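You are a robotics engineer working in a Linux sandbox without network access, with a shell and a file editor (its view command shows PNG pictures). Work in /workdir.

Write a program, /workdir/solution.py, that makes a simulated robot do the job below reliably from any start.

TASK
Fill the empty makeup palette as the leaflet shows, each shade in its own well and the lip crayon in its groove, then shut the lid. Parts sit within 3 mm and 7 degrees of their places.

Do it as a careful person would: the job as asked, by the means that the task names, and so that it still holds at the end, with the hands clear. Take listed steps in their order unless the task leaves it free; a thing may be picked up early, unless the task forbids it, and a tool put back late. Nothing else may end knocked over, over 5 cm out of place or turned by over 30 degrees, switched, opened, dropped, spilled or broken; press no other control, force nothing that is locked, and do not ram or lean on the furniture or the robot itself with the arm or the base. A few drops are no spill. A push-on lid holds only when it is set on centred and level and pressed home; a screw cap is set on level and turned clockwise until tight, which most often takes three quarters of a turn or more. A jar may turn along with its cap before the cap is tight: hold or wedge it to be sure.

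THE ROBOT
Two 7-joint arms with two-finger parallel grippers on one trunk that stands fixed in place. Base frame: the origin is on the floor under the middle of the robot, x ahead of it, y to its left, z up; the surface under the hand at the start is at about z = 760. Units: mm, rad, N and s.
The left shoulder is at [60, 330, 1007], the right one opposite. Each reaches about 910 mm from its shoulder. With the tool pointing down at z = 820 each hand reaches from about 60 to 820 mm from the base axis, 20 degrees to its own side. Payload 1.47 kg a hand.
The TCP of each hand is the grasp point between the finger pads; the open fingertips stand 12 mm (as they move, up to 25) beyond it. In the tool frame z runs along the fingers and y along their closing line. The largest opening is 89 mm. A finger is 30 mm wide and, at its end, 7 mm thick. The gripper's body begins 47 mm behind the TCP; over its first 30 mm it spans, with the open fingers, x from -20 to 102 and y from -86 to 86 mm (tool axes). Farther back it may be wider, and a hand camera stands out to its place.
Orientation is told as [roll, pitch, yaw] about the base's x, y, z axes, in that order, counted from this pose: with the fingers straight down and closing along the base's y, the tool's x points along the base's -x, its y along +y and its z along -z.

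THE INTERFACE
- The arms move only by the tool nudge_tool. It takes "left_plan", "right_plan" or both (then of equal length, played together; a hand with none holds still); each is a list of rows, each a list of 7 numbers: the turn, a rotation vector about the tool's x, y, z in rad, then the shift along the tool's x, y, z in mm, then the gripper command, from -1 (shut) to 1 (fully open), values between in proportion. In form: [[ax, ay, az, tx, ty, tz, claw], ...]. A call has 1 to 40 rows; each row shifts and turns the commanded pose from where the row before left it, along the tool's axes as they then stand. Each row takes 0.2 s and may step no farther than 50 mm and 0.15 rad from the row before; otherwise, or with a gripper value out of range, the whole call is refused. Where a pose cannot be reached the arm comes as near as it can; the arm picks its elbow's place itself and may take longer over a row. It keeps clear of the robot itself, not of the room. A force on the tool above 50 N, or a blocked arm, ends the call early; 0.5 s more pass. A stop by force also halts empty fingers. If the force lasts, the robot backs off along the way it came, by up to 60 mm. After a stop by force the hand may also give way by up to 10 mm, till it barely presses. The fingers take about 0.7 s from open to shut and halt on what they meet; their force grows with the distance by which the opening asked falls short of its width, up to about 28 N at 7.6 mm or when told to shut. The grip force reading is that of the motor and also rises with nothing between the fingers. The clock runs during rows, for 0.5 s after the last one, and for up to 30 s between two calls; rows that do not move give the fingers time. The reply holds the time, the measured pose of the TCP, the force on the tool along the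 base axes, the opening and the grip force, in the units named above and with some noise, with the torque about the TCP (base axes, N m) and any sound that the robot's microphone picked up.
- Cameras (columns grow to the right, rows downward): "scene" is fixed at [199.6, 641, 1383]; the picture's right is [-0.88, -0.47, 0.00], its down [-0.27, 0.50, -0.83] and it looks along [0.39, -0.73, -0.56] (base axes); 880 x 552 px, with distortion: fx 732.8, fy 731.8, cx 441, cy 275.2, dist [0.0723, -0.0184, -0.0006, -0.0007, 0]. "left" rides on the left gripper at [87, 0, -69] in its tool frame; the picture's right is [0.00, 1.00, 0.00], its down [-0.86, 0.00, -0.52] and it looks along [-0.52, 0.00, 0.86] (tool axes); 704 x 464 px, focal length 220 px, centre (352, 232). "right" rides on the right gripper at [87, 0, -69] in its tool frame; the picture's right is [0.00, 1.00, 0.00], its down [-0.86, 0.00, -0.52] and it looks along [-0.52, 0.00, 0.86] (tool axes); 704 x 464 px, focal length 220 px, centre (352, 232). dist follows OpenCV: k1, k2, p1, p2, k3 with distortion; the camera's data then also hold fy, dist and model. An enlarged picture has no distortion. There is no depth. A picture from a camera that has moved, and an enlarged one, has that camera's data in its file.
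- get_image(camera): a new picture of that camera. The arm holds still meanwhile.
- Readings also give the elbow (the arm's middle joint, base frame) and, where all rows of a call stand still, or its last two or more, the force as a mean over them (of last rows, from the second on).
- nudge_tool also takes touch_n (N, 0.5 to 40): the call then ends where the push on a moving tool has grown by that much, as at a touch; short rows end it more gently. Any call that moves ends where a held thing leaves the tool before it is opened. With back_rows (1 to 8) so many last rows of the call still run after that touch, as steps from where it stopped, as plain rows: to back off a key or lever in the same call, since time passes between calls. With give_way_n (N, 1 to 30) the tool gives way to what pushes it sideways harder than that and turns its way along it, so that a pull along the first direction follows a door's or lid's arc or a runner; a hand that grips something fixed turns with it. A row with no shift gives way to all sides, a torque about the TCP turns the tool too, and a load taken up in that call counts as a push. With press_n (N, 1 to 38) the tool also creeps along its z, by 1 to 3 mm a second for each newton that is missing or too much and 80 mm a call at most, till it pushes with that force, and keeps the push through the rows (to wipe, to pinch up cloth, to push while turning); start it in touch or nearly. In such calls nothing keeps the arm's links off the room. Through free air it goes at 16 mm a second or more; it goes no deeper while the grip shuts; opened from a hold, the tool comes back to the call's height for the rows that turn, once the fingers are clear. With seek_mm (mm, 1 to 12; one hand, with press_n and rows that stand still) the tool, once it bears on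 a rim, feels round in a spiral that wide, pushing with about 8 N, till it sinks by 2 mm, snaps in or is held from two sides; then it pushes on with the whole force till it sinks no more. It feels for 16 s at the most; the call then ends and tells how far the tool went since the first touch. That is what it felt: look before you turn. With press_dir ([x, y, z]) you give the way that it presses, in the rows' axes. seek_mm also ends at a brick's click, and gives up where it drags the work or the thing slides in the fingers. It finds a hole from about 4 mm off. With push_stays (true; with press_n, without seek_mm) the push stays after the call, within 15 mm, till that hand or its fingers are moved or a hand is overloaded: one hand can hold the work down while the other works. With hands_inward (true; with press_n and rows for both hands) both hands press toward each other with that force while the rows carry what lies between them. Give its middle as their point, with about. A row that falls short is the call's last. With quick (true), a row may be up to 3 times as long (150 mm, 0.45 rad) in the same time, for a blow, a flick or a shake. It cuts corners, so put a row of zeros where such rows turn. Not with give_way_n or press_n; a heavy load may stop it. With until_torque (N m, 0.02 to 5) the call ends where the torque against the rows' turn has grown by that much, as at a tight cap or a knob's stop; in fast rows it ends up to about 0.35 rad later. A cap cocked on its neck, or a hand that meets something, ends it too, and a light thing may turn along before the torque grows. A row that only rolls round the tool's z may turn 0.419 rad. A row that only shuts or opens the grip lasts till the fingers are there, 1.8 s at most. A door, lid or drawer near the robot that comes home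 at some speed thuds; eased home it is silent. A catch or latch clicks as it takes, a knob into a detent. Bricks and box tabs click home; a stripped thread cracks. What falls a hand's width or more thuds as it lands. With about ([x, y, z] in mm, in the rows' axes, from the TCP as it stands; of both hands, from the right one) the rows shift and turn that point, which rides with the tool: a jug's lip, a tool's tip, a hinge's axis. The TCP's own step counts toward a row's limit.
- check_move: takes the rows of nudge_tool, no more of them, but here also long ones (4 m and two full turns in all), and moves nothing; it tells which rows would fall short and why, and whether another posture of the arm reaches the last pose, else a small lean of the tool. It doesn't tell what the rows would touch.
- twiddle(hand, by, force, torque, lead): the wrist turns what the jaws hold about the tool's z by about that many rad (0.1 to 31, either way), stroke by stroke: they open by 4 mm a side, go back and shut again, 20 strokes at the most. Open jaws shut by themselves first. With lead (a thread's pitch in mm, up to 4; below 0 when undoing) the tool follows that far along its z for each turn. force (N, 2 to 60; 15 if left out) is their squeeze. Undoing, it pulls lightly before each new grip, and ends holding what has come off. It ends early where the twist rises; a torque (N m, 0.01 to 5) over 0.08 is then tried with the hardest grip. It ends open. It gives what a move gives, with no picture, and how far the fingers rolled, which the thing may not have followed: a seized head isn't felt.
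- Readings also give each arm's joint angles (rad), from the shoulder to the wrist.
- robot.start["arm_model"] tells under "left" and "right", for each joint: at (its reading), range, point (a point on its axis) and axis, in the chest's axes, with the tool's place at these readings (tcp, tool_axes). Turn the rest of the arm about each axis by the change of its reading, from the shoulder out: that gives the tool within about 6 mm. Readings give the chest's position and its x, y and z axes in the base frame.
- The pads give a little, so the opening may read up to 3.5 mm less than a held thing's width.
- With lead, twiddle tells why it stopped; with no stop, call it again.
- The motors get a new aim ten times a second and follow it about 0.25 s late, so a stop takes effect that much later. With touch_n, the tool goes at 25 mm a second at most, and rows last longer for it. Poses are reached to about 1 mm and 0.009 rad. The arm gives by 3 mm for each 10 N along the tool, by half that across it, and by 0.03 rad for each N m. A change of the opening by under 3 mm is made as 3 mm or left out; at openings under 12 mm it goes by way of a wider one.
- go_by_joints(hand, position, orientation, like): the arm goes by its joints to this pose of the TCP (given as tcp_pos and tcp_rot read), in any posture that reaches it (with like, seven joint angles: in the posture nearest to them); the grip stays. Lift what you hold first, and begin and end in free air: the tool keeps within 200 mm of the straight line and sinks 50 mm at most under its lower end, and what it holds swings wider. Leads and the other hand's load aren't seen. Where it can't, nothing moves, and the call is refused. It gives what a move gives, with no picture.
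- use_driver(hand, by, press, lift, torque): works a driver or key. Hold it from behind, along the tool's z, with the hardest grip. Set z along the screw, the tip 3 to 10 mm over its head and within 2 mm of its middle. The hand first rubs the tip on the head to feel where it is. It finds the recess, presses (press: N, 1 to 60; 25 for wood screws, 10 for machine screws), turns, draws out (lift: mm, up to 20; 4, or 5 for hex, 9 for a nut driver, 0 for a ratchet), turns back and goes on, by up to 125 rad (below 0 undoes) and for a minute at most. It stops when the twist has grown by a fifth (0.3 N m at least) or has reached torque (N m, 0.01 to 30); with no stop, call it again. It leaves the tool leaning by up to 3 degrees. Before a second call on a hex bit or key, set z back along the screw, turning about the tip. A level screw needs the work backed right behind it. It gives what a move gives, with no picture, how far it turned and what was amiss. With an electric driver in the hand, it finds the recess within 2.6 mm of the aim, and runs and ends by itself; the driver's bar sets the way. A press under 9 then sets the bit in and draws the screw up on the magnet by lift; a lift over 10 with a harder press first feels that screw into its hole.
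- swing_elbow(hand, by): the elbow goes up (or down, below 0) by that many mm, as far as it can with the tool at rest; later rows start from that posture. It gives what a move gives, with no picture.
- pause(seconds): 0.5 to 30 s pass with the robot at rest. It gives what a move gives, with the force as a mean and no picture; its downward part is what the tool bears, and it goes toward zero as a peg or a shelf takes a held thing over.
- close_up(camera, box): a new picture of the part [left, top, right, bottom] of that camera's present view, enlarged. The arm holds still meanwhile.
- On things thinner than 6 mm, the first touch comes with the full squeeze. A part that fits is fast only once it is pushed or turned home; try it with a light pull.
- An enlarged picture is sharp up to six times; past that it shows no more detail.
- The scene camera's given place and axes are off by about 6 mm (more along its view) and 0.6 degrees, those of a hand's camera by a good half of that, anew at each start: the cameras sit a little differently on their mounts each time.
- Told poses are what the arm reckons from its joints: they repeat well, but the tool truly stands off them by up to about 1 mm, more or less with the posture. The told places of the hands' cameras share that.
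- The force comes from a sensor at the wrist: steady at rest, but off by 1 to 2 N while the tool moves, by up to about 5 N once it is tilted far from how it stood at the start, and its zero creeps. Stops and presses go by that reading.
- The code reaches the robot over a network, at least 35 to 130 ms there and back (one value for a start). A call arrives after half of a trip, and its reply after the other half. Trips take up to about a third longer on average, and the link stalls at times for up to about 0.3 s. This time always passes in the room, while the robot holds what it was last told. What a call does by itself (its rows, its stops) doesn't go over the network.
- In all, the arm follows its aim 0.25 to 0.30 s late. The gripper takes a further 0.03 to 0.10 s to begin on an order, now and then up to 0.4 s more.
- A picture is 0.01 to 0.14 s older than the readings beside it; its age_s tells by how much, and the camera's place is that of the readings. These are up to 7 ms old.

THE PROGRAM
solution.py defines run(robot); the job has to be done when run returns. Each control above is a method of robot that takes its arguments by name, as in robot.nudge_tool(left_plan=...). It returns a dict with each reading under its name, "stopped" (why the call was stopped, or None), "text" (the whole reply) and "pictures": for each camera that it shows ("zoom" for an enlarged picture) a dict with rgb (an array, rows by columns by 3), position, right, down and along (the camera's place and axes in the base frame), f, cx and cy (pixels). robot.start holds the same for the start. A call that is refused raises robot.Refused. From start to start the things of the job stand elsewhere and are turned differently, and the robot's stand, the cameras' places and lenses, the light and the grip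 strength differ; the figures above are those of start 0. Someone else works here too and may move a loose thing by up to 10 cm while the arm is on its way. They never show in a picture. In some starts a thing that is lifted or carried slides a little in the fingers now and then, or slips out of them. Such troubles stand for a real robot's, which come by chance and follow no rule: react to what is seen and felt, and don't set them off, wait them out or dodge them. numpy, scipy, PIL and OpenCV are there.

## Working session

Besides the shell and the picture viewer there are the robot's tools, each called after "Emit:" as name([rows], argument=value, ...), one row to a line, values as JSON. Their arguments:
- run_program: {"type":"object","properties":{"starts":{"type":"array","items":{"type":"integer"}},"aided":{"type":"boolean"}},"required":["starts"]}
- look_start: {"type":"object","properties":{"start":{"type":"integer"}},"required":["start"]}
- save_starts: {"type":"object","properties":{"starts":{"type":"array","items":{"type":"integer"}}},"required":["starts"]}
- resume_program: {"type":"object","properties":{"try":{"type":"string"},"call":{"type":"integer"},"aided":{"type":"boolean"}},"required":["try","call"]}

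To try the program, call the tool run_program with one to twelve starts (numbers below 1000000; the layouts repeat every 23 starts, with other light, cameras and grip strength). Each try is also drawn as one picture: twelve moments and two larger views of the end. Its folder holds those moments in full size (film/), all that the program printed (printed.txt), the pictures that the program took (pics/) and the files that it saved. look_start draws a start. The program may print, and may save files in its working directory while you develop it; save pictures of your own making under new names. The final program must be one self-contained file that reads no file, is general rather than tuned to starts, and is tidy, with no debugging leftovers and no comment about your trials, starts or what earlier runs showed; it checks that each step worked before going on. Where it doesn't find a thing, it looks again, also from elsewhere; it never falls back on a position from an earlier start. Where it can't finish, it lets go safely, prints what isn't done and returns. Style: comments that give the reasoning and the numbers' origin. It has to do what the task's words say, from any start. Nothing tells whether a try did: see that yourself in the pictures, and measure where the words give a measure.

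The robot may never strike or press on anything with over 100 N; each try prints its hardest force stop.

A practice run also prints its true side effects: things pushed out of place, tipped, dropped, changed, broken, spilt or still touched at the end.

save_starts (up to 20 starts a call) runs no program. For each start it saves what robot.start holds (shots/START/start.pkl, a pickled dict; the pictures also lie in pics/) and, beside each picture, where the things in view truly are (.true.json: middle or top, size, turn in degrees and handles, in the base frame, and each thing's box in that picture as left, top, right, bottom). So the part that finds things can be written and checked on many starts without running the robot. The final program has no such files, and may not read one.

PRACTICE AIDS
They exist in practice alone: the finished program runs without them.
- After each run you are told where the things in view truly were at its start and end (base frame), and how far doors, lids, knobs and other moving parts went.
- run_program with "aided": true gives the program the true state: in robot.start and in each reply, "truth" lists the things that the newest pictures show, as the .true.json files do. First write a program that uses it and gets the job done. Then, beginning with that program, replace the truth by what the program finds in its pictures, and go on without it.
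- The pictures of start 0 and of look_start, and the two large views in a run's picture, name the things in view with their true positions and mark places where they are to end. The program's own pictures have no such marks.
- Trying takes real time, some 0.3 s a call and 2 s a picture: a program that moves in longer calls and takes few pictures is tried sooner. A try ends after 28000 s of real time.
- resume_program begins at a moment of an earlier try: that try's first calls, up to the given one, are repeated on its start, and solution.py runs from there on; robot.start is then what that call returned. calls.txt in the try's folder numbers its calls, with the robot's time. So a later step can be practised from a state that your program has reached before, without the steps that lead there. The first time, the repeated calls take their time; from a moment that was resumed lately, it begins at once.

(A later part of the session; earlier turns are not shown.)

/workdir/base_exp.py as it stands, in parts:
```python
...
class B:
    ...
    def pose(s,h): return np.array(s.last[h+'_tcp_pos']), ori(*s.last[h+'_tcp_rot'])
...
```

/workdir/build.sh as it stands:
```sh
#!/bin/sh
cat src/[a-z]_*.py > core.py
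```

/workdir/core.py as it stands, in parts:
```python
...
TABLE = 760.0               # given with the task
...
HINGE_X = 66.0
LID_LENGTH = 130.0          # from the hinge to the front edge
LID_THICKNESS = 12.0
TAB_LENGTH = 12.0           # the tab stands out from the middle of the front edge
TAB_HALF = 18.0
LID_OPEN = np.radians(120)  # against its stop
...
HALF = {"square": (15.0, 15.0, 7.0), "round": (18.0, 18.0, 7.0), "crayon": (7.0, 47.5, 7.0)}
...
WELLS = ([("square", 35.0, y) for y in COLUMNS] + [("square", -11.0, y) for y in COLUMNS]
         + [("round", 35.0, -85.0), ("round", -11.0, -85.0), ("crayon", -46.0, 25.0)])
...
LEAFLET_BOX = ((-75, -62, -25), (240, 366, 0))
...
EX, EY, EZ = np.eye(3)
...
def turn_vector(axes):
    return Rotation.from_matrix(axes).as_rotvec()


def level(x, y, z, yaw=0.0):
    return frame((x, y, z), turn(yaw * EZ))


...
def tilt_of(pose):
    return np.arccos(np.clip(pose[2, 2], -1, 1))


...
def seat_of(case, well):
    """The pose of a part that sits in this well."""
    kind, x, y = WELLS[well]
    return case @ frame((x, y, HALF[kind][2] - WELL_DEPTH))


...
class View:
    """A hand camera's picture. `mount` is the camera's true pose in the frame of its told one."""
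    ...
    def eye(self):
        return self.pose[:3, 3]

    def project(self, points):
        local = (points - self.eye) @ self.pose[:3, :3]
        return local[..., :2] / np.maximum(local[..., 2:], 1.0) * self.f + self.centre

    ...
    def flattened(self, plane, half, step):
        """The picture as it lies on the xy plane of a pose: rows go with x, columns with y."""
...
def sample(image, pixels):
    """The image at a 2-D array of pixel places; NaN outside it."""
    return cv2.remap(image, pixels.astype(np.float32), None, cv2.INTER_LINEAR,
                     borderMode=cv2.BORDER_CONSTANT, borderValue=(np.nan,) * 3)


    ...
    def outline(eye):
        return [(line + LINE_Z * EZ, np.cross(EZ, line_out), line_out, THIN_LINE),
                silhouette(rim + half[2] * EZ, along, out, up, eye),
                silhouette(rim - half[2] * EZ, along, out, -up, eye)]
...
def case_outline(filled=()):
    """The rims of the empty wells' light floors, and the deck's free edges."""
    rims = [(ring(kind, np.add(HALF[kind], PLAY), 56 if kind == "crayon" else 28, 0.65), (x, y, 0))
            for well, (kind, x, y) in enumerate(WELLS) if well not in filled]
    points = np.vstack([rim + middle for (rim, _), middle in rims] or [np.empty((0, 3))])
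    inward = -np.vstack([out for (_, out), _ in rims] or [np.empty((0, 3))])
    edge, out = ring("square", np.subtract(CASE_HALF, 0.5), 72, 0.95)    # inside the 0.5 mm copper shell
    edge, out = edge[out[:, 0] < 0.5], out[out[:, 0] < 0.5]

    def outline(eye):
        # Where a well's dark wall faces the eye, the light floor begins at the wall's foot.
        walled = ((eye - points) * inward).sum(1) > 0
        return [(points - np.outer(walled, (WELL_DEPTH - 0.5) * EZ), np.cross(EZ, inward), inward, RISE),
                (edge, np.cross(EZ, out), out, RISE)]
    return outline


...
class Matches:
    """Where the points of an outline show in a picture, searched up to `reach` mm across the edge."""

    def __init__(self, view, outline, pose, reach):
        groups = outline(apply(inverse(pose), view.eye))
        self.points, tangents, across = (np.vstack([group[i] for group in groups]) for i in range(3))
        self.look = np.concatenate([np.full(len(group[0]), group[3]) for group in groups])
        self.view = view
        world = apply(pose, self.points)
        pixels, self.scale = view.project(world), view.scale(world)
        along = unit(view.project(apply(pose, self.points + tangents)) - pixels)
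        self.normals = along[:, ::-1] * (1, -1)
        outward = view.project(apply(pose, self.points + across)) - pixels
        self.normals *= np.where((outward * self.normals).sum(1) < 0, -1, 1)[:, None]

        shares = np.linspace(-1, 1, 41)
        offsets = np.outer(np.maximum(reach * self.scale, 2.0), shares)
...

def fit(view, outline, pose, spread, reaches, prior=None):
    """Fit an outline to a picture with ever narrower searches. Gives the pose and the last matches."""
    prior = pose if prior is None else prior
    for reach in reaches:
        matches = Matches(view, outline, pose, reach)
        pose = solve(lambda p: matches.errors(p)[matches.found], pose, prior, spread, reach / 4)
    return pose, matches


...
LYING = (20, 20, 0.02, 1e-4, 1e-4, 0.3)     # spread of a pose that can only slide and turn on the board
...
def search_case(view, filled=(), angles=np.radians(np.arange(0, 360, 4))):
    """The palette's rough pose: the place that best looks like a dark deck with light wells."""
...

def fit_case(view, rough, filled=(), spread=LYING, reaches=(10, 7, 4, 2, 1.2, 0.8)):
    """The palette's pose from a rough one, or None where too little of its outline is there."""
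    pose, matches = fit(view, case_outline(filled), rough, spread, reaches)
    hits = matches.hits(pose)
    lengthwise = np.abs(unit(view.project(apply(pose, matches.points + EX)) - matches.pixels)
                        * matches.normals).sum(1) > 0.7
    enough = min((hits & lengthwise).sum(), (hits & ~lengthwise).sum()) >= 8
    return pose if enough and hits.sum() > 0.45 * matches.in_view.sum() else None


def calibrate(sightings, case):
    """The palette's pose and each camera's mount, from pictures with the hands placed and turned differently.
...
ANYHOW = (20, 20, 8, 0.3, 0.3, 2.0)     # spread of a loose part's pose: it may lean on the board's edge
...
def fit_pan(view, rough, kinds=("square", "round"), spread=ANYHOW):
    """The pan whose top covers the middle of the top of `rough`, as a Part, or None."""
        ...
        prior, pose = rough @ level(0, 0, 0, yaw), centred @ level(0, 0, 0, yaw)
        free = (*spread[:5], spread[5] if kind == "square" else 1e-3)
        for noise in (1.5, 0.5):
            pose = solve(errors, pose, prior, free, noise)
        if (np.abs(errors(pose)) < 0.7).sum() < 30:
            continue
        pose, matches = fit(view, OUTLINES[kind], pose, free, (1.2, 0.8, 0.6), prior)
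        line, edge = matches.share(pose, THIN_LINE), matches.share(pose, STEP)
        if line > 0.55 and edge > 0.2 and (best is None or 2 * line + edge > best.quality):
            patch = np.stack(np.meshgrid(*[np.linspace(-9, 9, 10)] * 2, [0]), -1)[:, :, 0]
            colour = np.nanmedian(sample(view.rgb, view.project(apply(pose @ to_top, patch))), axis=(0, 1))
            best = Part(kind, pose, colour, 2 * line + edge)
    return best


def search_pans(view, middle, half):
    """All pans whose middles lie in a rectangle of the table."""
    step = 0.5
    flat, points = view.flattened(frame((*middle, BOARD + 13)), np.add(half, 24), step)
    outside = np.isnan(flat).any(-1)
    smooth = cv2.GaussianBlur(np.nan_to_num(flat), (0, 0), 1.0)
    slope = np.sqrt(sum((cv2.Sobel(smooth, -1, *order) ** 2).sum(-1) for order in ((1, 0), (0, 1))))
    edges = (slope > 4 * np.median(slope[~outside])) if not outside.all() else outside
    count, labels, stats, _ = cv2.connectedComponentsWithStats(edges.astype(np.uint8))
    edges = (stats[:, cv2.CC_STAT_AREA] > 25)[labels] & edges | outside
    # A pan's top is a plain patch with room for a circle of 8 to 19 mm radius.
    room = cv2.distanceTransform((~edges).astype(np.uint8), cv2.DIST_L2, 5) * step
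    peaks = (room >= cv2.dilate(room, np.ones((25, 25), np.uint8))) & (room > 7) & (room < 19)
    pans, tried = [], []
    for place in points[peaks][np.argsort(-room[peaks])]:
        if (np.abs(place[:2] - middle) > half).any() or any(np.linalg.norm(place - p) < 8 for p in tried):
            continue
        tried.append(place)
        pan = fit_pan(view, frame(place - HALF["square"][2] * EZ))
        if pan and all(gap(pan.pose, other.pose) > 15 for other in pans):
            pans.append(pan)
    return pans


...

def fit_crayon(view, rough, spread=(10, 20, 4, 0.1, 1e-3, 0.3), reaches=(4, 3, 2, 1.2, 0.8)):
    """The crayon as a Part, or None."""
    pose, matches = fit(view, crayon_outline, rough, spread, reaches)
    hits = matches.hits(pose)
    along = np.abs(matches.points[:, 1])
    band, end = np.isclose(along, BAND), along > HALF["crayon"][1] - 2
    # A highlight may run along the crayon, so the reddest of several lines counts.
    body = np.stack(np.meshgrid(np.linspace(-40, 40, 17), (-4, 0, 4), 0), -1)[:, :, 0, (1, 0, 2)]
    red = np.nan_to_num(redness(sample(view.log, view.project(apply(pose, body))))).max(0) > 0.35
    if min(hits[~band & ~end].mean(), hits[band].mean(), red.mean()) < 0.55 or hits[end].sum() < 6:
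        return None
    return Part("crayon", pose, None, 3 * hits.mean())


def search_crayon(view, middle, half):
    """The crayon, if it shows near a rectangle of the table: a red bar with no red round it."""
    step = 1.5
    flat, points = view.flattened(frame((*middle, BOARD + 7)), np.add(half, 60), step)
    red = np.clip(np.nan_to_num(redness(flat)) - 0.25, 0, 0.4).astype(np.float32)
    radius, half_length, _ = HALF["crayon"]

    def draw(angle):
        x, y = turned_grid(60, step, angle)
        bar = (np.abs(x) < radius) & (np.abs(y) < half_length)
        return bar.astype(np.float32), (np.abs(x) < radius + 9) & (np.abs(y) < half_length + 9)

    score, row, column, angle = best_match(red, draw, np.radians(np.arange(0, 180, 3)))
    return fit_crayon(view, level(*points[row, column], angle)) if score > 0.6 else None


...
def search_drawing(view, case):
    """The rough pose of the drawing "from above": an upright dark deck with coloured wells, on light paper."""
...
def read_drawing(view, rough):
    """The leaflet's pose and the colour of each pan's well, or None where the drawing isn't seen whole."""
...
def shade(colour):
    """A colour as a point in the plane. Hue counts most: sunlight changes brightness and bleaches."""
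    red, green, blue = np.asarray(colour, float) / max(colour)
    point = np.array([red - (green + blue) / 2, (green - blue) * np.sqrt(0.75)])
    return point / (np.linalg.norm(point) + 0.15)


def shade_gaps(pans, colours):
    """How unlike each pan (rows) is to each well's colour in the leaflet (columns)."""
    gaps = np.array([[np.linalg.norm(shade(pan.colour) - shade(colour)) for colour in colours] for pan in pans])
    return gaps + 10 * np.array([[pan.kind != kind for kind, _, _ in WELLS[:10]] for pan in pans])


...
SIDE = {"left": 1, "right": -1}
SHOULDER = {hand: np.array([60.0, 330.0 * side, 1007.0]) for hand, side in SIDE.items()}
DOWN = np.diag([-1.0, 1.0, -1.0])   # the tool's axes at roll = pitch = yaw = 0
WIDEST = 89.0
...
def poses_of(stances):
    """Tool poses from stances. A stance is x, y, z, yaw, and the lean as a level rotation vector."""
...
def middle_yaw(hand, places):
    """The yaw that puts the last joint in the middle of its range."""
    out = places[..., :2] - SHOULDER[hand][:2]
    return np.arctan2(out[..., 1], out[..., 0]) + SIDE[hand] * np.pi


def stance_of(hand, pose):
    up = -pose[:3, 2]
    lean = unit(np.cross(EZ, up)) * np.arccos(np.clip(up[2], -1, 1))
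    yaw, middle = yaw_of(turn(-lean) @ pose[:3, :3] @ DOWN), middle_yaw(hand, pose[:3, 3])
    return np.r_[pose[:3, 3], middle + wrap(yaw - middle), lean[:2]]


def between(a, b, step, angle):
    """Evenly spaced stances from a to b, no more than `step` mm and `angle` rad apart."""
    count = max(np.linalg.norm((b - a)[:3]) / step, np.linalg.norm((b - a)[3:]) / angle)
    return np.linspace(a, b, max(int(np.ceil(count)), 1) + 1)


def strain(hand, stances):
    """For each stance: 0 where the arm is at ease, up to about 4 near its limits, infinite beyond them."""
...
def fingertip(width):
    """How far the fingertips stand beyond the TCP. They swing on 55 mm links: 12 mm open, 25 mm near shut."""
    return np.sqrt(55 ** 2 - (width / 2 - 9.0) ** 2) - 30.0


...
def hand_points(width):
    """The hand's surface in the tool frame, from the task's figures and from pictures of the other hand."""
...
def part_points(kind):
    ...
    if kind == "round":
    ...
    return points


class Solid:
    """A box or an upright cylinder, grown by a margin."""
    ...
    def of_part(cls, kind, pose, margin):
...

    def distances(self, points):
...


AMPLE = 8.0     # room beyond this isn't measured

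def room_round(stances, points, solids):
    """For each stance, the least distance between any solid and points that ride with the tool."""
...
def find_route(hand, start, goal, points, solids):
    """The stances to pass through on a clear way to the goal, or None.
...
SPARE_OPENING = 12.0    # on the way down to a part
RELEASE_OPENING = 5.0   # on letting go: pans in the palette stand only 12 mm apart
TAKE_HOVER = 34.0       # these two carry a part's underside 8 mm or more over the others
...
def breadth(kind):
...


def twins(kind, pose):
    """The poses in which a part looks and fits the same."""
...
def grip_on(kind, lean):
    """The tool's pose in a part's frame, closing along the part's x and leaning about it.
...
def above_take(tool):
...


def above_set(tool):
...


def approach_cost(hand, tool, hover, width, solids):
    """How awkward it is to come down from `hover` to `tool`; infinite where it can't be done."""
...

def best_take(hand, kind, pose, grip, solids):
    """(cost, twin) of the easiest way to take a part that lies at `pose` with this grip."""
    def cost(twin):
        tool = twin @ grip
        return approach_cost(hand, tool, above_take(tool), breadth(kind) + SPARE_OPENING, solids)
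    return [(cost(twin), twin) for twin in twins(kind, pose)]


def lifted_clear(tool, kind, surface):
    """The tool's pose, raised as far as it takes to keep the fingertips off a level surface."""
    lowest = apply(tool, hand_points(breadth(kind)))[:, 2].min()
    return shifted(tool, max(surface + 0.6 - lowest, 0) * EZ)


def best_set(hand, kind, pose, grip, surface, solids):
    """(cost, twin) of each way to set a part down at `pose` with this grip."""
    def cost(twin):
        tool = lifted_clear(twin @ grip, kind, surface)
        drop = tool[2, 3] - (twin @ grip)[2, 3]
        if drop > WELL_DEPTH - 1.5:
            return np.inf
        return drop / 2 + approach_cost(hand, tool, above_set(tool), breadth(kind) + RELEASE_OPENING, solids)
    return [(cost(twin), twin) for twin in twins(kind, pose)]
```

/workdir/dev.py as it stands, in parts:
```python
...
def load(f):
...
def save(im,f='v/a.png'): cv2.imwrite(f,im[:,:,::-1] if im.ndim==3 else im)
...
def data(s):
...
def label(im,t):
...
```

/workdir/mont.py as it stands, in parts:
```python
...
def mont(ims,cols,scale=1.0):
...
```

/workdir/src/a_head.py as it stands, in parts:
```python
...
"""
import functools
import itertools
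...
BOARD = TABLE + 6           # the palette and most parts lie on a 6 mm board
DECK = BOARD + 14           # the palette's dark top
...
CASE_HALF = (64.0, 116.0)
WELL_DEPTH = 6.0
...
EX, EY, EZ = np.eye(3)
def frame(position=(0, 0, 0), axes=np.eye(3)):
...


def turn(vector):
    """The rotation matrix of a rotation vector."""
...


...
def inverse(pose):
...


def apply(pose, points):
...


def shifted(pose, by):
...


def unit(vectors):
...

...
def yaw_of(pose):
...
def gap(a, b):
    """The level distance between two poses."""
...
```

```bash
cd /workdir && python - <<'E'
s=open('/workdir/src/e_plan.py').read()
a=s.index("def best_take(")
s=s[:a]+'''def lifted_clear(tool, kind, surface):
    """The tool's pose, raised as far as it takes to keep the fingertips off a level surface."""
    lowest = apply(tool, hand_points(breadth(kind)))[:, 2].min()
    return shifted(tool, max(surface + 0.6 - lowest, 0) * EZ)


def ways_to_take(hand, kind, pose, grip, solids):
    """(cost, the tool's yaw, twin) of each way to take a part at `pose` with this grip."""
    ways = []
    for twin in twins(kind, pose):
        tool = twin @ grip
        cost = approach_cost(hand, tool, above_take(tool), breadth(kind) + SPARE_OPENING, solids)
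        ways.append((cost, stance_of(hand, tool)[3], twin))
    return [way for way in ways if np.isfinite(way[0])]


def ways_to_set(hand, kind, pose, grip, solids):
    """The same for setting a part down, on the board or in a well."""
    surface = DECK if pose[2, 3] > DECK else BOARD
    ways = []
    for twin in twins(kind, pose):
        tool = lifted_clear(twin @ grip, kind, surface)
        drop = tool[2, 3] - (twin @ grip)[2, 3]
        if drop < WELL_DEPTH - 1.5:
            cost = approach_cost(hand, tool, above_set(tool), breadth(kind) + RELEASE_OPENING, solids)
            ways.append((cost + drop / 2, stance_of(hand, tool)[3], twin))
    return [way for way in ways if np.isfinite(way[0])]


Move = collections.namedtuple("Move", "cost hand grip source target")
NO_MOVE = Move(np.inf, None, None, None, None)


def best_move(kind, source, target, solids, steepest=0.36, hands=tuple(SIDE)):
    """The easiest way for one hand to bring a part from one pose to another."""
    best = NO_MOVE
    for lean, hand in itertools.product((0, -0.12, 0.12, -0.24, 0.24, -0.36, 0.36, -0.5, 0.5), hands):
        if abs(lean) > steepest or (lean / 0.25) ** 2 > best.cost:
            break
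        grip = grip_on(kind, lean)
        sets = ways_to_set(hand, kind, target, grip, solids)
        for take, put in itertools.product(ways_to_take(hand, kind, source, grip, solids) if sets else (), sets):
            cost = take[0] + put[0] + 0.25 * abs(take[1] - put[1])
            if cost < best.cost:
                best = Move(cost, hand, grip, take[2], put[2])
    return best
'''
s=s.replace('''def stance_of(hand, pose):
    up = -pose[:3, 2]
    lean = unit(np.cross(EZ, up)) * np.arccos(np.clip(up[2], -1, 1))
    yaw, middle = yaw_of(turn(-lean) @ pose[:3, :3] @ DOWN), middle_yaw(hand, pose[:3, 3])
''','''def stance_of(hand, pose, last_joint=0.0):
    """The stance of a pose, with the yaw counted so that the last joint is nearest to that angle."""
    up = -pose[:3, 2]
    lean = unit(np.cross(EZ, up)) * np.arccos(np.clip(up[2], -1, 1))
    yaw = yaw_of(turn(-lean) @ pose[:3, :3] @ DOWN)
    middle = middle_yaw(hand, pose[:3, 3]) + SIDE[hand] * last_joint
''')
s=s.replace('''AMPLE = 8.0''','''def in_sight(points, eye, solids):
    """Which points no solid hides. Only the first 90 mm toward the eye are looked at."""
    rays = points[:, None] + unit(eye - points)[:, None] * np.arange(2, 90, 3.0)[:, None]
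    seen = np.ones(len(points), bool)
    for solid in solids:
        seen &= solid.distances(rays.reshape(-1, 3)).reshape(rays.shape[:2]).min(1) > 0
    return seen


AMPLE = 8.0''')
open('/workdir/src/e_plan.py','w').write(s)

s=open('/workdir/src/a_head.py').read()
s=s.replace("import functools","import collections\nimport functools")
open('/workdir/src/a_head.py','w').write(s)

s=open('/workdir/src/b_fit.py').read()
s=s.replace('56 if kind == "crayon" else 28, 0.65)','96 if kind == "crayon" else 40, 0.75)').replace('np.subtract(CASE_HALF, 0.5), 72, 0.95)    # inside the 0.5 mm copper shell','np.subtract(CASE_HALF, 0.3), 120, 0.95)   # inside the thin copper shell')
s=s.replace('''    """Where the points of an outline show in a picture, searched up to `reach` mm across the edge."""

    def __init__(self, view, outline, pose, reach):
        groups = outline(apply(inverse(pose), view.eye))
        self.points, tangents, across = (np.vstack([group[i] for group in groups]) for i in range(3))
        self.look = np.concatenate([np.full(len(group[0]), group[3]) for group in groups])
''','''    """Where the points of an outline show in a picture, searched up to `reach` mm across the edge."""

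    def __init__(self, view, outline, pose, reach, hiding=()):
        groups = outline(apply(inverse(pose), view.eye))
        seen = in_sight(apply(pose, np.vstack([group[0] for group in groups])), view.eye, hiding)
        self.points, tangents, across = (np.vstack([group[i] for group in groups])[seen] for i in range(3))
        self.look = np.concatenate([np.full(len(group[0]), group[3]) for group in groups])[seen]
''').replace("def fit(view, outline, pose, spread, reaches, prior=None):","def fit(view, outline, pose, spread, reaches, prior=None, hiding=()):").replace("matches = Matches(view, outline, pose, reach)","matches = Matches(view, outline, pose, reach, hiding)")
open('/workdir/src/b_fit.py','w').write(s)

s=open('/workdir/src/c_find.py').read()
s=s.replace("def fit_case(view, rough, filled=(), spread=LYING, reaches=(10, 7, 4, 2, 1.2, 0.8)):","def fit_case(view, rough, filled=(), spread=LYING, reaches=(10, 7, 4, 2, 1.2, 0.8), hiding=()):").replace("fit(view, case_outline(filled), rough, spread, reaches)","fit(view, case_outline(filled), rough, spread, reaches, hiding=hiding)")
s=s.replace("if line > 0.55 and edge > 0.2 and","if line > 0.6 and edge > 0.3 and")
s=s.replace("        if pan and all(gap(pan.pose, other.pose) > 15 for other in pans):","        if pan and pan.quality > 2.5 and all(gap(pan.pose, other.pose) > 15 for other in pans):")
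s+='''

def fit_part(view, kind, rough, spread=ANYHOW):
    """The part of this kind near a rough pose, or None."""
    if kind == "crayon":    # a roll about its own axis can't be seen
        return fit_crayon(view, rough, (*spread[:4], 1e-3, min(spread[5], 0.3)))
    return fit_pan(view, rough, (kind,), spread)


def bare_board(view, case):
    """Places round the palette, and how far each is from anything but plain board."""
    step = 2.0
    flat, points = view.flattened(frame((case[0, 3] - 60, case[1, 3], BOARD)), (170, 290), step)
    beside = apply(case, [[(x, y, BOARD - DECK) for x in range(-50, 51, 10)] for y in (-135, 135)])
    board = np.nanmedian(sample(view.log, view.project(beside)), axis=(0, 1))
    # Shadows change the brightness but hardly the tint; pegs, parts and the board's rim make sharp steps.
    tint = flat - board - (flat - board).mean(-1, keepdims=True)
    sharp = np.linalg.norm(flat - cv2.GaussianBlur(flat, (0, 0), 2.0), axis=-1)
    plain = (np.linalg.norm(tint, axis=-1) < 0.14) & (sharp < 0.1)
    plain[[0, -1]] = plain[:, [0, -1]] = False
    return points, cv2.distanceTransform(plain.astype(np.uint8), cv2.DIST_L2, 5) * step
'''
s=s.replace("def fit_crayon(view, rough, spread=(10, 20, 4, 0.1, 1e-3, 0.3), reaches=(4, 3, 2, 1.2, 0.8)):","def fit_crayon(view, rough, spread=(10, 20, 4, 0.1, 1e-3, 0.3)):").replace("fit(view, crayon_outline, rough, spread, reaches)","fit(view, crayon_outline, rough, spread, (5, 3, 2, 1.2, 0.8, 0.6))")
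open('/workdir/src/c_find.py','w').write(s)
E
./build.sh; cat > t1.py <<'E'
from core import *
from dev import *
M=pickle.load(open('cal.pkl','rb')); ims=[]
for s in (0,1,2,4,5,7,8,10,12):
    D=data(s); case,mounts=M[s]
    m=[m for m in D['meta'] if m['tag']=='survey'][1]
    v=View(m['pic'],mounts[m['hand']]); pts,room=bare_board(v,case)
    flat,_=v.flattened(frame((case[0, 3] - 60, case[1, 3], BOARD)), (170, 290), 2.0)
    i=np.clip(np.exp(np.nan_to_num(flat))-25,0,255).astype(np.uint8); i[room==0]//=3; i[room>24,1]=220
    ims.append(label(i[::-1,::-1],s))
save(mont(ims,3,1.6))
E
python t1.py
```

```text
(no output)
```

View /workdir/v/a.png

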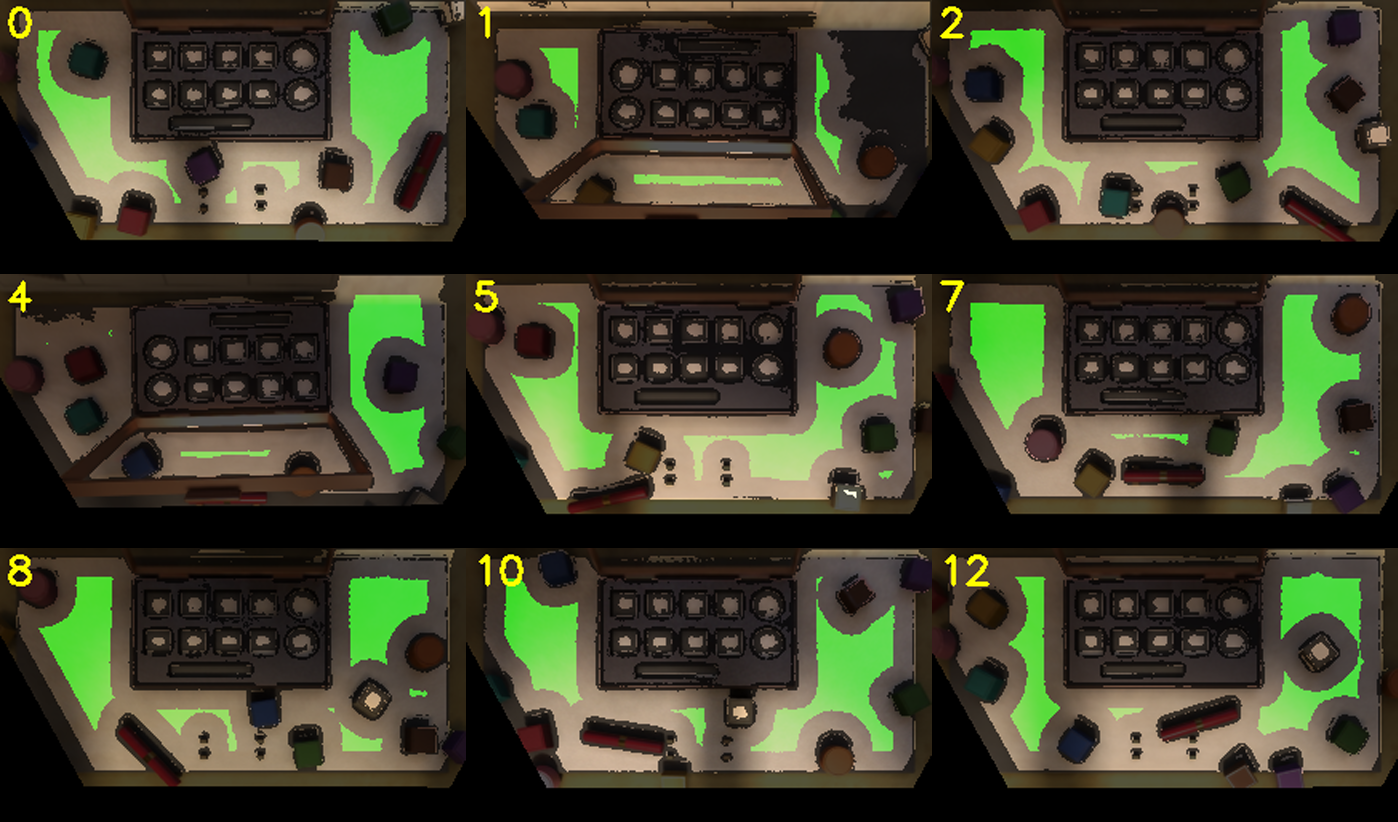

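```bash
cd /workdir && python - <<'E'
s=open('/workdir/src/c_find.py').read()
s=s.replace('''    flat, points = view.flattened(frame((case[0, 3] - 60, case[1, 3], BOARD)), (170, 290), step)
    beside = apply(case, [[(x, y, BOARD - DECK) for x in range(-50, 51, 10)] for y in (-135, 135)])
    board = np.nanmedian(sample(view.log, view.project(beside)), axis=(0, 1))
    # Shadows change the brightness but hardly the tint; pegs, parts and the board's rim make sharp steps.
    tint = flat - board - (flat - board).mean(-1, keepdims=True)
    sharp = np.linalg.norm(flat - cv2.GaussianBlur(flat, (0, 0), 2.0), axis=-1)
    plain = (np.linalg.norm(tint, axis=-1) < 0.14) & (sharp < 0.1)
''','''    flat, points = view.flattened(frame((case[0, 3] - 80, case[1, 3], BOARD)), (150, 290), step)
    # Shadows change the brightness but hardly the tint; pegs, parts and the board's rim make sharp steps.
    tint = np.exp(flat) - 24
    tint /= tint.mean(-1, keepdims=True)
    from_case = Solid(case, (-64, -116, -14), (64, 116, 0)).distances(points.reshape(-1, 3)).reshape(points.shape[:2])
    board = np.nanmedian(tint[(from_case > 15) & (from_case < 40)], axis=0)
    sharp = np.linalg.norm(flat - cv2.GaussianBlur(flat, (0, 0), 2.0), axis=-1)
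    plain = (np.linalg.norm(tint - board, axis=-1) < 0.22) & (sharp < 0.1) & (from_case > 0)
''')
open('/workdir/src/c_find.py','w').write(s)
E
cat > src/f_arm.py <<'E'


# ---------------------------------------------------------------------------------------------
# An arm
# ---------------------------------------------------------------------------------------------

class Trouble(Exception):
    """A step didn't work out. The job looks again and tries anew."""


class Arm:
    def __init__(self, robot, hand):
        self.robot, self.hand, self.reply = robot, hand, robot.start
        self.aim = self.stance      # the commanded pose, from which a call's rows go on
        self.opening = WIDEST       # as asked
        self.mount = np.eye(4)
        self.first_view = View(robot.start["pictures"][hand], self.mount)
        self.camera = inverse(self.pose) @ self.first_view.told

    def reading(self, name):
        return self.reply[f"{self.hand}_{name}"]

    @property
    def pose(self):
        return frame(self.reading("tcp_pos"), Rotation.from_euler("xyz", self.reading("tcp_rot")).as_matrix() @ DOWN)

    @property
    def stance(self):
        return stance_of(self.hand, self.pose, self.reading("joint angles")[6])

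    @property
    def width(self):
        return self.reading("gripper_width")

    def play(self, stances, **options):
        """Go through these stances, one a row. Gives why the robot stopped early, or None."""
        for first in range(0, len(stances), 40):
            poses = poses_of([self.aim, *stances[first:first + 40]])
            steps = [inverse(a) @ b for a, b in zip(poses, poses[1:])]
            rows = [np.r_[turn_vector(step[:3, :3]), step[:3, 3], 2 * self.opening / WIDEST - 1].tolist() for step in steps]
            self.reply = self.robot.nudge_tool(**{self.hand + "_plan": rows}, **options)
            self.aim = np.array(stances[first:first + 40][-1])
            if self.reply["stopped"] or "press_n" in options:
                self.aim = self.stance
                return self.reply["stopped"]
        return None

    def move(self, goal, step=40, **options):
        """Go straight to a stance, in rows of at most `step` mm."""
        return self.play(between(self.aim, goal, step, 0.0035 * step)[1:], **options)

    def creep(self, pose, step, **options):
        """A short move that allows for the millimetre by which the arm lags behind its aim."""
        goal = stance_of(self.hand, pose, self.reading("joint angles")[6])
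        return self.move(goal + np.clip(self.aim - self.stance, -2, 2), step, **options)

    def travel(self, route, step):
        """Follow a route, halting at each corner so that it isn't cut."""
        for goal in route:
            stopped = self.move(goal, step)
            if stopped:
                raise Trouble(f"the {self.hand} arm was stopped: {stopped}")
            off = self.stance - goal
            if np.linalg.norm(off[:3]) > 5 or np.linalg.norm(off[3:]) > 0.05:
                say("short", goal, off, self.reading("joint angles"), self.reply["text"][-300:])
                self.aim = self.stance
                raise Trouble(f"the {self.hand} arm fell short")

    def open_to(self, opening):
        if opening != self.opening:
            self.opening = opening
            self.play([self.aim] * 2)

    def look(self, point, zoom):
        """An enlarged picture round a point."""
        size = np.array(self.first_view.rgb.shape[1::-1])
        local = apply(inverse(self.pose @ self.camera @ self.mount), point)
        middle = local[:2] / max(local[2], 1) * self.first_view.f + self.first_view.centre
        half = size / zoom / 2
        middle = np.clip(middle, half, size - half)
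        box = np.r_[middle - half, middle + half].round().astype(int).tolist()
        return View(self.robot.close_up(camera=self.hand, box=box)["pictures"]["zoom"], self.mount)

    def fingers(self):
        """The fingers as solids, for what they hide."""
        inner, tip = self.width / 2, fingertip(self.width)
        return [Solid(self.pose, (-16, low, -45), (16, low + 14, tip), 1.5) for low in (inner, -inner - 14)]
E
cat > src/g_job.py <<'E'


# ---------------------------------------------------------------------------------------------
# What is known of the table, and getting to know it
# ---------------------------------------------------------------------------------------------

HIGH = 965.0    # from here the fingertips pass 30 mm over the upright lid
STOCK = {"square": 8, "round": 2, "crayon": 1}


class Scene:
    def __init__(self, robot):
        self.arms = {hand: Arm(robot, hand) for hand in SIDE}
        self.case = self.leaflet = None
        self.lid = LID_OPEN
        self.shades = None      # the colour that belongs in each pan's well
        self.loose = []         # the parts that lie about
        self.seated = {}        # the part in each filled well

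    def lid_pose(self, angle):
        return self.case @ frame((HINGE_X, 0, 0), turn(angle * EY))

    def solids(self, without=None, margin=1.0, lid=None):
        """All that is in the way. The margins cover what isn't known of each thing and of the hand."""
        solids = [Solid(np.eye(4), (0, -900, TABLE - 50), (1200, 900, TABLE))]
        if self.case is not None:
            solids.append(Solid(self.case, (-64, -116, -14), (70, 116, 0), margin - 1))
            pose = self.lid_pose(self.lid if lid is None else lid)
            solids += [Solid(pose, (-LID_LENGTH, -116, 0), (0, 116, LID_THICKNESS), 4),
                       Solid(pose, (-LID_LENGTH - TAB_LENGTH, -TAB_HALF, 0), (-LID_LENGTH, TAB_HALF, LID_THICKNESS), 4)]
        if self.leaflet is not None:
            solids.append(Solid(self.leaflet, *LEAFLET_BOX, 8))
        solids += [Solid.of_part(WELLS[well][0], seat_of(self.case, well), margin) for well in self.seated]
        return solids + [Solid.of_part(part.kind, part.pose, margin) for part in self.loose if part is not without]

    def park(self, arm):
        """Put a hand high and out at its own side."""
        place = np.array([300, 440 * SIDE[arm.hand], 1020.0])
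        if np.linalg.norm(arm.aim[:3] - place) > 10:
            middle = middle_yaw(arm.hand, place)
            self.follow(arm, np.r_[place, middle + np.clip(arm.aim[3] - middle, -2.6, 2.6), 0, 0])

    def follow(self, arm, goal, part=None, held=None):
        """Go to a stance by a clear way; `held` is the pose of `part` in the tool's frame."""
        points = hand_points(arm.opening if part is None else breadth(part.kind))
        if part is not None:
            points = np.vstack([points, apply(held, part_points(part.kind))])
        route = find_route(arm.hand, arm.aim, goal, points, self.solids(without=part, margin=4))
        if route is None:
            raise Trouble(f"there is no clear way for the {arm.hand} hand")
        arm.travel(route, 45 if part is None else 30)

    def go(self, arm, pose, part=None, held=None):
        """The same for a pose, with the other hand out of the way."""
        for other in self.arms.values():
            if other is not arm:
                self.park(other)
        self.follow(arm, stance_of(arm.hand, pose), part, held)

    def overlook(self, point, zoom, offset=(20, 0), z=HIGH, yaw=0.0, pitch=0.0, hands=tuple(SIDE)):
        """A picture of a point from about `offset` beside it. The camera rides 87 mm behind the tool."""
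        options = []
        for hand, back, turned, lean in itertools.product(hands, (-50, 0, 50, 100), (0, 0.3, 0.6, 0.9), (0, 0.2, 0.4)):
            place = np.array([point[0] + offset[0] - back, point[1] + offset[1], z])
            sideways = np.cross(unit((place - SHOULDER[hand]) * (1, 1, 0)), EZ)
            axes = turn(lean * sideways) @ turn((yaw + turned) * SIDE[hand] * EZ) @ turn(pitch * EY) @ DOWN
            stance = stance_of(hand, frame(place, axes))
            # The hand stays with its camera toward the robot, so that it needn't spin between pictures.
            spin = abs(stance[3] - (yaw + turned) * SIDE[hand]) > 1
            far = max(-place[1] * SIDE[hand], 0) / 100
            options.append((strain(hand, stance)[0] + abs(back) / 40 + turned + 4 * lean + far + 10 * spin, hand, stance))
        for cost, hand, stance in sorted(options, key=lambda option: option[0]):
            arm = self.arms[hand]
            if np.isfinite(cost) and room_round(stance, hand_points(arm.opening), self.solids())[0] >= AMPLE:
                self.go(arm, poses_of(stance)[0])
                return arm.look(point, zoom)
        raise Trouble("there is no place to look from")

    def find_case(self):
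        """Find the palette anywhere on the table."""
        def views():
            if self.case is None:
                yield from (arm.first_view for arm in self.arms.values())
            for x, y in ((620, 0), (680, -120), (680, 120), (520, -120), (520, 120)):
                yield self.overlook((x, y, DECK), 1.3, offset=(-60, 0), z=1000)

        for view in views():
            rough = search_case(view, self.seated)
            pose = fit_case(view, rough, self.seated, (20, 20, 5, 0.01, 0.01, 0.3))
            if pose is not None:
                self.case = level(*pose[:2, 3], DECK, yaw_of(pose))
                return
        raise Trouble("the palette isn't in sight")

    def calibrate_cameras(self):
        """Look at the palette from three places with each hand, one of them with the hand turned."""
        sightings = {hand: [] for hand in SIDE}
        for hand, side in SIDE.items():
            for offset, z, yaw in (((-20, 130), 1000, 0), ((-20, -30), 1000, 0), ((0, 10), HIGH, 1.5),
                                   ((-40, 60), HIGH, 0.8), ((20, 60), HIGH, 1.2)):
                if len(sightings[hand]) < 3:
                    view = self.overlook(self.case[:3, 3], 2.0, (offset[0], offset[1] * side), z, yaw, hands=[hand])
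                    pose = fit_case(view, self.case, (), (20, 20, 10, 0.03, 0.03, 0.1))
                    if pose is not None:
                        sightings[hand].append((view.told, inverse(view.pose) @ pose))
            if len(sightings[hand]) < 3:
                raise Trouble("the palette isn't where it was")
        self.case, mounts = calibrate(sightings, self.case)
        for hand, mount in mounts.items():
            self.arms[hand].mount = mount

    def read_leaflet(self):
        """Read the leaflet behind the palette. From high up the lid's glass doesn't mirror the table."""
        behind = self.case[:3, 3] + (170, 0, 70)
        for hand, offset, z in (("right", (-190, -20), 1040), ("right", (-150, -70), 1060), ("left", (-190, 10), 1040),
                                ("right", (-230, -120), 1000), ("left", (-150, 90), 1080)):
            view = self.overlook(behind, 1.8, offset, z, pitch=-0.35, hands=[hand])
            rough = search_drawing(view, self.case)
            reading = read_drawing(self.arms[hand].look(rough[:3, 3], 5), rough)
            if reading is not None:
                self.leaflet, self.shades = reading[0], list(reading[1])
                return
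        raise Trouble("the leaflet can't be read")

    def missing(self, kind):
        return STOCK[kind] - sum(part.kind == kind for part in (*self.loose, *self.seated.values()))

    def note(self, found):
        """Add a sighting to what is known."""
        if any(np.linalg.norm(found.pose[:3, 3] - seat_of(self.case, well)[:3, 3]) < 8 for well in self.seated):
            return
        if not TABLE + 2 < found.pose[2, 3] < DECK + 30 or tilt_of(found.pose) > 0.8:
            return
        kin = [part for part in self.loose if part.kind == found.kind]
        same = [part for part in kin if gap(part.pose, found.pose) < 14]
        if not same and kin and self.missing(found.kind) <= 0:
            same = kin if found.kind == "crayon" else sorted(
                kin, key=lambda part: np.linalg.norm(shade(part.colour) - shade(found.colour)))
        if same:
            self.loose.remove(same[0])
        self.loose.append(found)

    def scan(self, near=None):
        """Look for the parts that are missing, patch by patch; with `near`, nearest first and no longer than needed.

        A pan's silver line shows from about 3 pixels a mm on, which makes a patch 110 by 170 mm.
        Each round covers more ground, from other places.
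        """
        rounds = (((-168, -56, 56), (-252, -84, 84, 252), (20, 0)),
                  ((-220, -110, 0, 110), (-336, -168, 0, 168, 336), (-30, 40)),
                  ((-168, -56, 56, 168), (-420, -252, -84, 84, 252, 420), (70, -40)))
        for xs, ys, offset in rounds:
            patches = [self.case[:2, 3] + (x, y) for i, y in enumerate(ys) for x in xs[::(-1) ** i]]
            if near is not None:
                patches.sort(key=lambda patch: np.linalg.norm((patch - near[:2]) / (110, 170)))
            for patch in patches:
                view = self.overlook((*patch, BOARD + 10), 3.3, offset)
                found = search_pans(view, patch, (66, 95))
                if self.missing("crayon"):
                    rough = rough_crayon(view, patch, (66, 95))
                    if rough is not None:
                        found.append(fit_crayon(self.overlook(rough[:3, 3], 3.3, offset), rough))
                for part in filter(None, found):
                    say("  saw", part.kind, part.pose[:3, 3], np.degrees(tilt_of(part.pose)), part.quality, part.colour)
                    self.note(part)
                if near is not None and not any(map(self.missing, STOCK)):
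                    return
            if not any(map(self.missing, STOCK)):
                return
            near = self.case[:3, 3] if near is None else near

    def part_for(self, well):
        """The loose part that belongs in this well: all pans are matched to all empty wells at once."""
        if WELLS[well][0] == "crayon":
            return next((part for part in self.loose if part.kind == "crayon"), None)
        pans = [part for part in self.loose if part.kind == WELLS[well][0]]
        wells = [w for w, (kind, _, _) in enumerate(WELLS) if kind == WELLS[well][0] and w not in self.seated]
        gaps = np.array([[np.square(shade(pan.colour) - shade(self.shades[w])).sum() for w in wells] for pan in pans])
        rows, columns = linear_sum_assignment(gaps.reshape(len(pans), len(wells)))
        return {wells[column]: pans[row] for row, column in zip(rows, columns)}.get(well)


# ---------------------------------------------------------------------------------------------
# The job
# ---------------------------------------------------------------------------------------------

IN_FINGERS = (1.0, 10, 5, 0.3, 0.02, 0.02)      # a held part can only slide and turn between the pads
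NEAR_ITS_PLACE = (3, 3, 1.0, 0.004, 0.004, 0.02)    # the palette, as seen by an arm that is true to 1 mm
EASY = 6.0      # a move that costs more is compared with going by way of a spot on the board


class Job(Scene):
    def take(self, part, move):
        """Pick a part up. Gives False if it lies otherwise than planned for, and must be planned for anew."""
        arm, kind = self.arms[move.hand], part.kind
        arm.opening = breadth(kind) + SPARE_OPENING
        self.go(arm, above_take(move.source @ move.grip))
        seen = fit_part(arm.look(part.pose[:3, 3], 1.8 if kind == "crayon" else 3.5), kind, move.source)
        if seen is None or seen.quality < 2.2:
            self.loose.remove(part)
            say("  not there")
            self.scan(near=part.pose[:3, 3])
            return False
        change = inverse(move.source) @ seen.pose
        say("  take", move.hand, seen.pose[:3, 3], "change", change[:3, 3], np.degrees(turn_vector(change[:3, :3])), seen.quality)
        part.pose = seen.pose
        tool = seen.pose @ move.grip
        if (np.linalg.norm(change[:3, 3]) > 8
                or np.isinf(approach_cost(arm.hand, tool, above_take(tool), arm.opening, self.solids(without=part)))):
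            return False

        hover = above_take(tool)
        arm.creep(shifted(tool, 0.35 * (hover - tool)[:3, 3]), 10)
        stopped = arm.creep(tool, 3, touch_n=5)
        short = arm.pose[2, 3] - tool[2, 3]
        say("  down", (arm.pose - tool)[:3, 3], stopped)
        if short > 3:
            arm.creep(hover, 15)
            raise Trouble("the fingers met something on the way down")
        arm.open_to(0)
        say("  grip", arm.width, arm.reading("force"))
        if abs(arm.width - breadth(kind) + 1) > 3:     # the pads give by up to 3.5 mm
            arm.open_to(breadth(kind) + SPARE_OPENING)
            arm.creep(hover, 15)
            raise Trouble("the grip missed")
        if arm.creep(hover, 12):
            raise Trouble("the part was lost on lifting")
        return True

    def measure_over_well(self, arm, part, well, held):
        """The held part's pose in the tool's frame, and the palette's pose, from one picture."""
        pose = arm.pose @ held
        view = arm.look((pose[:3, 3] + seat_of(self.case, well)[:3, 3]) / 2, 1.9 if part.kind == "crayon" else 2.4)
        seen = fit_part(view, part.kind, pose, IN_FINGERS)
        if seen is None:
            raise Trouble("the part doesn't show in the fingers")
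        hiding = arm.fingers() + [Solid.of_part(part.kind, seen.pose, 1.5)]
        hiding += [Solid.of_part(WELLS[w][0], seat_of(self.case, w), 1.5) for w in self.seated]
        case = fit_case(view, self.case, self.seated, NEAR_ITS_PLACE, (4, 2, 1.2, 0.8, 0.6), hiding)
        if case is None:
            raise Trouble("the palette doesn't show")
        d = inverse(pose) @ seen.pose
        e = inverse(self.case) @ case
        say("  held", d[:3, 3], np.degrees(turn_vector(d[:3, :3])), seen.quality, "case", e[:3, 3], np.degrees(turn_vector(e[:3, :3])))
        return inverse(arm.pose) @ seen.pose, level(*case[:3, 3], yaw_of(case))

    def insert(self, part, well, move):
        """Lower the held part into its well."""
        arm, kind = self.arms[move.hand], part.kind
        held, place = inverse(move.grip), inverse(self.case) @ move.target
        # The crayon would hide its groove from the camera, so it waits a little to the front of it.
        aside = -16 * self.case[:3, 0] if kind == "crayon" else np.zeros(3)
        for _ in range(4):
            self.go(arm, shifted(above_set(self.case @ place @ inverse(held)), aside), part, held)
            held, case = self.measure_over_well(arm, part, well, held)
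            self.case = level(*case[:2, 3], DECK, yaw_of(case))
            seat = case @ place
            tool = seat @ inverse(held)
            lowest = lifted_clear(tool, kind, case[2, 3])
            for height, step in ((WELL_DEPTH + 10, 8), (WELL_DEPTH + 4, 3), (WELL_DEPTH + 1.5, 1.5)):
                if arm.creep(shifted(tool, height * EZ), step):
                    raise Trouble("the part was lost over its well")
                say("   over", (arm.pose @ held - seat)[:3, 3], np.degrees(turn_vector((inverse(seat) @ arm.pose @ held)[:3, :3])))
            stopped = arm.creep(lowest, 1.2, touch_n=3)
            proud = (arm.pose @ held)[2, 3] - seat[2, 3]
            say("   in", (arm.pose @ held - seat)[:3, 3], "drop", (lowest - tool)[2, 3], arm.reading("force"), stopped)
            if proud < (lowest - tool)[2, 3] + 2:
                return
            arm.creep(above_set(tool), 8)
        raise Trouble("the part doesn't go into its well")

    def let_go(self, arm, part):
        arm.open_to(breadth(part.kind) + RELEASE_OPENING)
        arm.creep(shifted(arm.pose, 30 * EZ), 10)

    def check_seat(self, arm, part, well, place):
        """Look at a part that was let go in its well, and count it as seated if it lies flat on the floor."""
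        seat = self.case @ place
        seen = fit_part(arm.look(seat[:3, 3], 1.9 if part.kind == "crayon" else 3), part.kind, seat)
        if seen is None:
            raise Trouble("the part doesn't show in its well")
        part.pose, off = seen.pose, inverse(seat) @ seen.pose
        say("  seat", off[:3, 3], np.degrees(turn_vector(off[:3, :3])), seen.quality)
        self.seated[well] = part
        self.loose.remove(part)

    def set_aside(self, part, move):
        """Set the held part down on the board."""
        arm = self.arms[move.hand]
        tool = move.target @ move.grip
        self.go(arm, shifted(tool, TAKE_HOVER * EZ), part, inverse(move.grip))
        arm.creep(shifted(tool, 8 * EZ), 10)
        arm.creep(shifted(tool, -1 * EZ), 1.5, touch_n=3)
        say("  aside", (arm.pose - tool)[:3, 3], arm.reading("force"))
        part.pose = move.target
        self.let_go(arm, part)

    def by_way_of_a_spot(self, part, well, lid_then=None):
        """(whole cost, first move) of setting a part on the board, from where a hand can bring it to its well."""
        seat = seat_of(self.case, well)
        view = self.overlook(self.case[:3, 3] - (80, 0, 14), 1.15, offset=(-20, 0), z=1000)
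        points, room = bare_board(view, self.case)
        now, then = self.solids(without=part), self.solids(without=part, lid=lid_then)
        spots = []
        for row, column in np.argwhere(room[::5, ::5] > (13 if part.kind == "crayon" else 24)) * 5:
            for yaw in (0, np.pi / 4, np.pi / 2, -np.pi / 4) if part.kind == "crayon" else (0,):
                pose = level(*points[row, column, :2], BOARD + 7, yaw)
                line = apply(pose, np.outer(np.linspace(-1, 1, 7) * (HALF[part.kind][1] - HALF[part.kind][0]), EY))
                cells = np.clip(((line - points[0, 0])[:, :2] / 2).round().astype(int), 0, np.subtract(room.shape, 1))
                if room[tuple(cells.T)].min() > 13:
                    way = gap(pose, part.pose) + gap(pose, seat)
                    spots.append((way / 100 + (pose[0, 3] - self.case[0, 3] + abs(pose[1, 3]) / 2) / 50
                                  - min(room[row, column], 35) / 5, pose))
        best, tried = (np.inf, NO_MOVE), []
        for _, pose in sorted(spots, key=lambda spot: spot[0]):
            if best[0] < 3 or len(tried) >= (10 if np.isfinite(best[0]) else 40):
                break
            if any(gap(pose, other) < 25 and abs(yaw_of(pose) - yaw_of(other)) < 0.1 for other in tried):
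                continue
            tried.append(pose)
            second = best_move(part.kind, pose, seat, then)
            if second.cost < best[0]:
                first = best_move(part.kind, part.pose, pose, now, steepest=0.5)
                if first.cost + second.cost < best[0]:
                    best = (first.cost + second.cost, first)
        return best

    def fill(self, well):
        """One try at filling a well."""
        part = self.part_for(well)
        if part is None:
            raise Trouble("its part isn't found")
        move = best_move(part.kind, part.pose, seat_of(self.case, well), self.solids(without=part))
        say("well", well, part.pose[:3, 3], part.colour, "direct", move.cost, move.hand)
        if move.cost > EASY:
            cost, first = self.by_way_of_a_spot(part, well)
            say("  by spot", cost, first.hand, None if first.target is None else first.target[:3, 3])
            if cost + 2 < move.cost:
                if self.take(part, first):
                    self.set_aside(part, first)
                return
        if move is NO_MOVE:
            raise Trouble("its part can't be reached")
        if self.take(part, move):
            place = inverse(self.case) @ move.target
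            self.insert(part, well, move)
            self.let_go(self.arms[move.hand], part)
            self.check_seat(self.arms[move.hand], part, well, place)

    def run(self):
        self.find_case()
        self.calibrate_cameras()
        say("case", self.case[:3, 3], np.degrees(yaw_of(self.case)), [a.mount[:3, 3] for a in self.arms.values()])
        self.read_leaflet()
        self.scan()
        for well in range(len(WELLS)):
            for _ in range(5):
                if well not in self.seated:
                    self.fill(well)
        for arm in self.arms.values():
            self.park(arm)


def say(*items):
    print(*(np.round(item, 2) if isinstance(item, (float, np.ndarray, np.floating)) else item for item in items))


def run(robot):
    np.set_printoptions(suppress=True, precision=2, linewidth=200)
    Job(robot).run()
E
python - <<'E'
s=open('/workdir/src/c_find.py').read()
s=s.replace('''def search_crayon(view, middle, half):
    """The crayon, if it shows near a rectangle of the table: a red bar with no red round it."""''','''def rough_crayon(view, middle, half):
    """The pose of a red bar with no red round it near a rectangle of the table, or None."""''').replace("    return fit_crayon(view, level(*points[row, column], angle)) if score > 0.6 else None","    return level(*points[row, column], angle) if score > 0.65 else None")
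open('/workdir/src/c_find.py','w').write(s)
s=open('/workdir/src/d_leaflet.py').read()
s=s[:s.index("\n\ndef shade_gaps")]
open('/workdir/src/d_leaflet.py','w').write(s)
E
echo 'cp core.py solution.py' >> build.sh; ./build.sh; python -c "import core"; wc -l core.py
```

```text
1392 core.py
```

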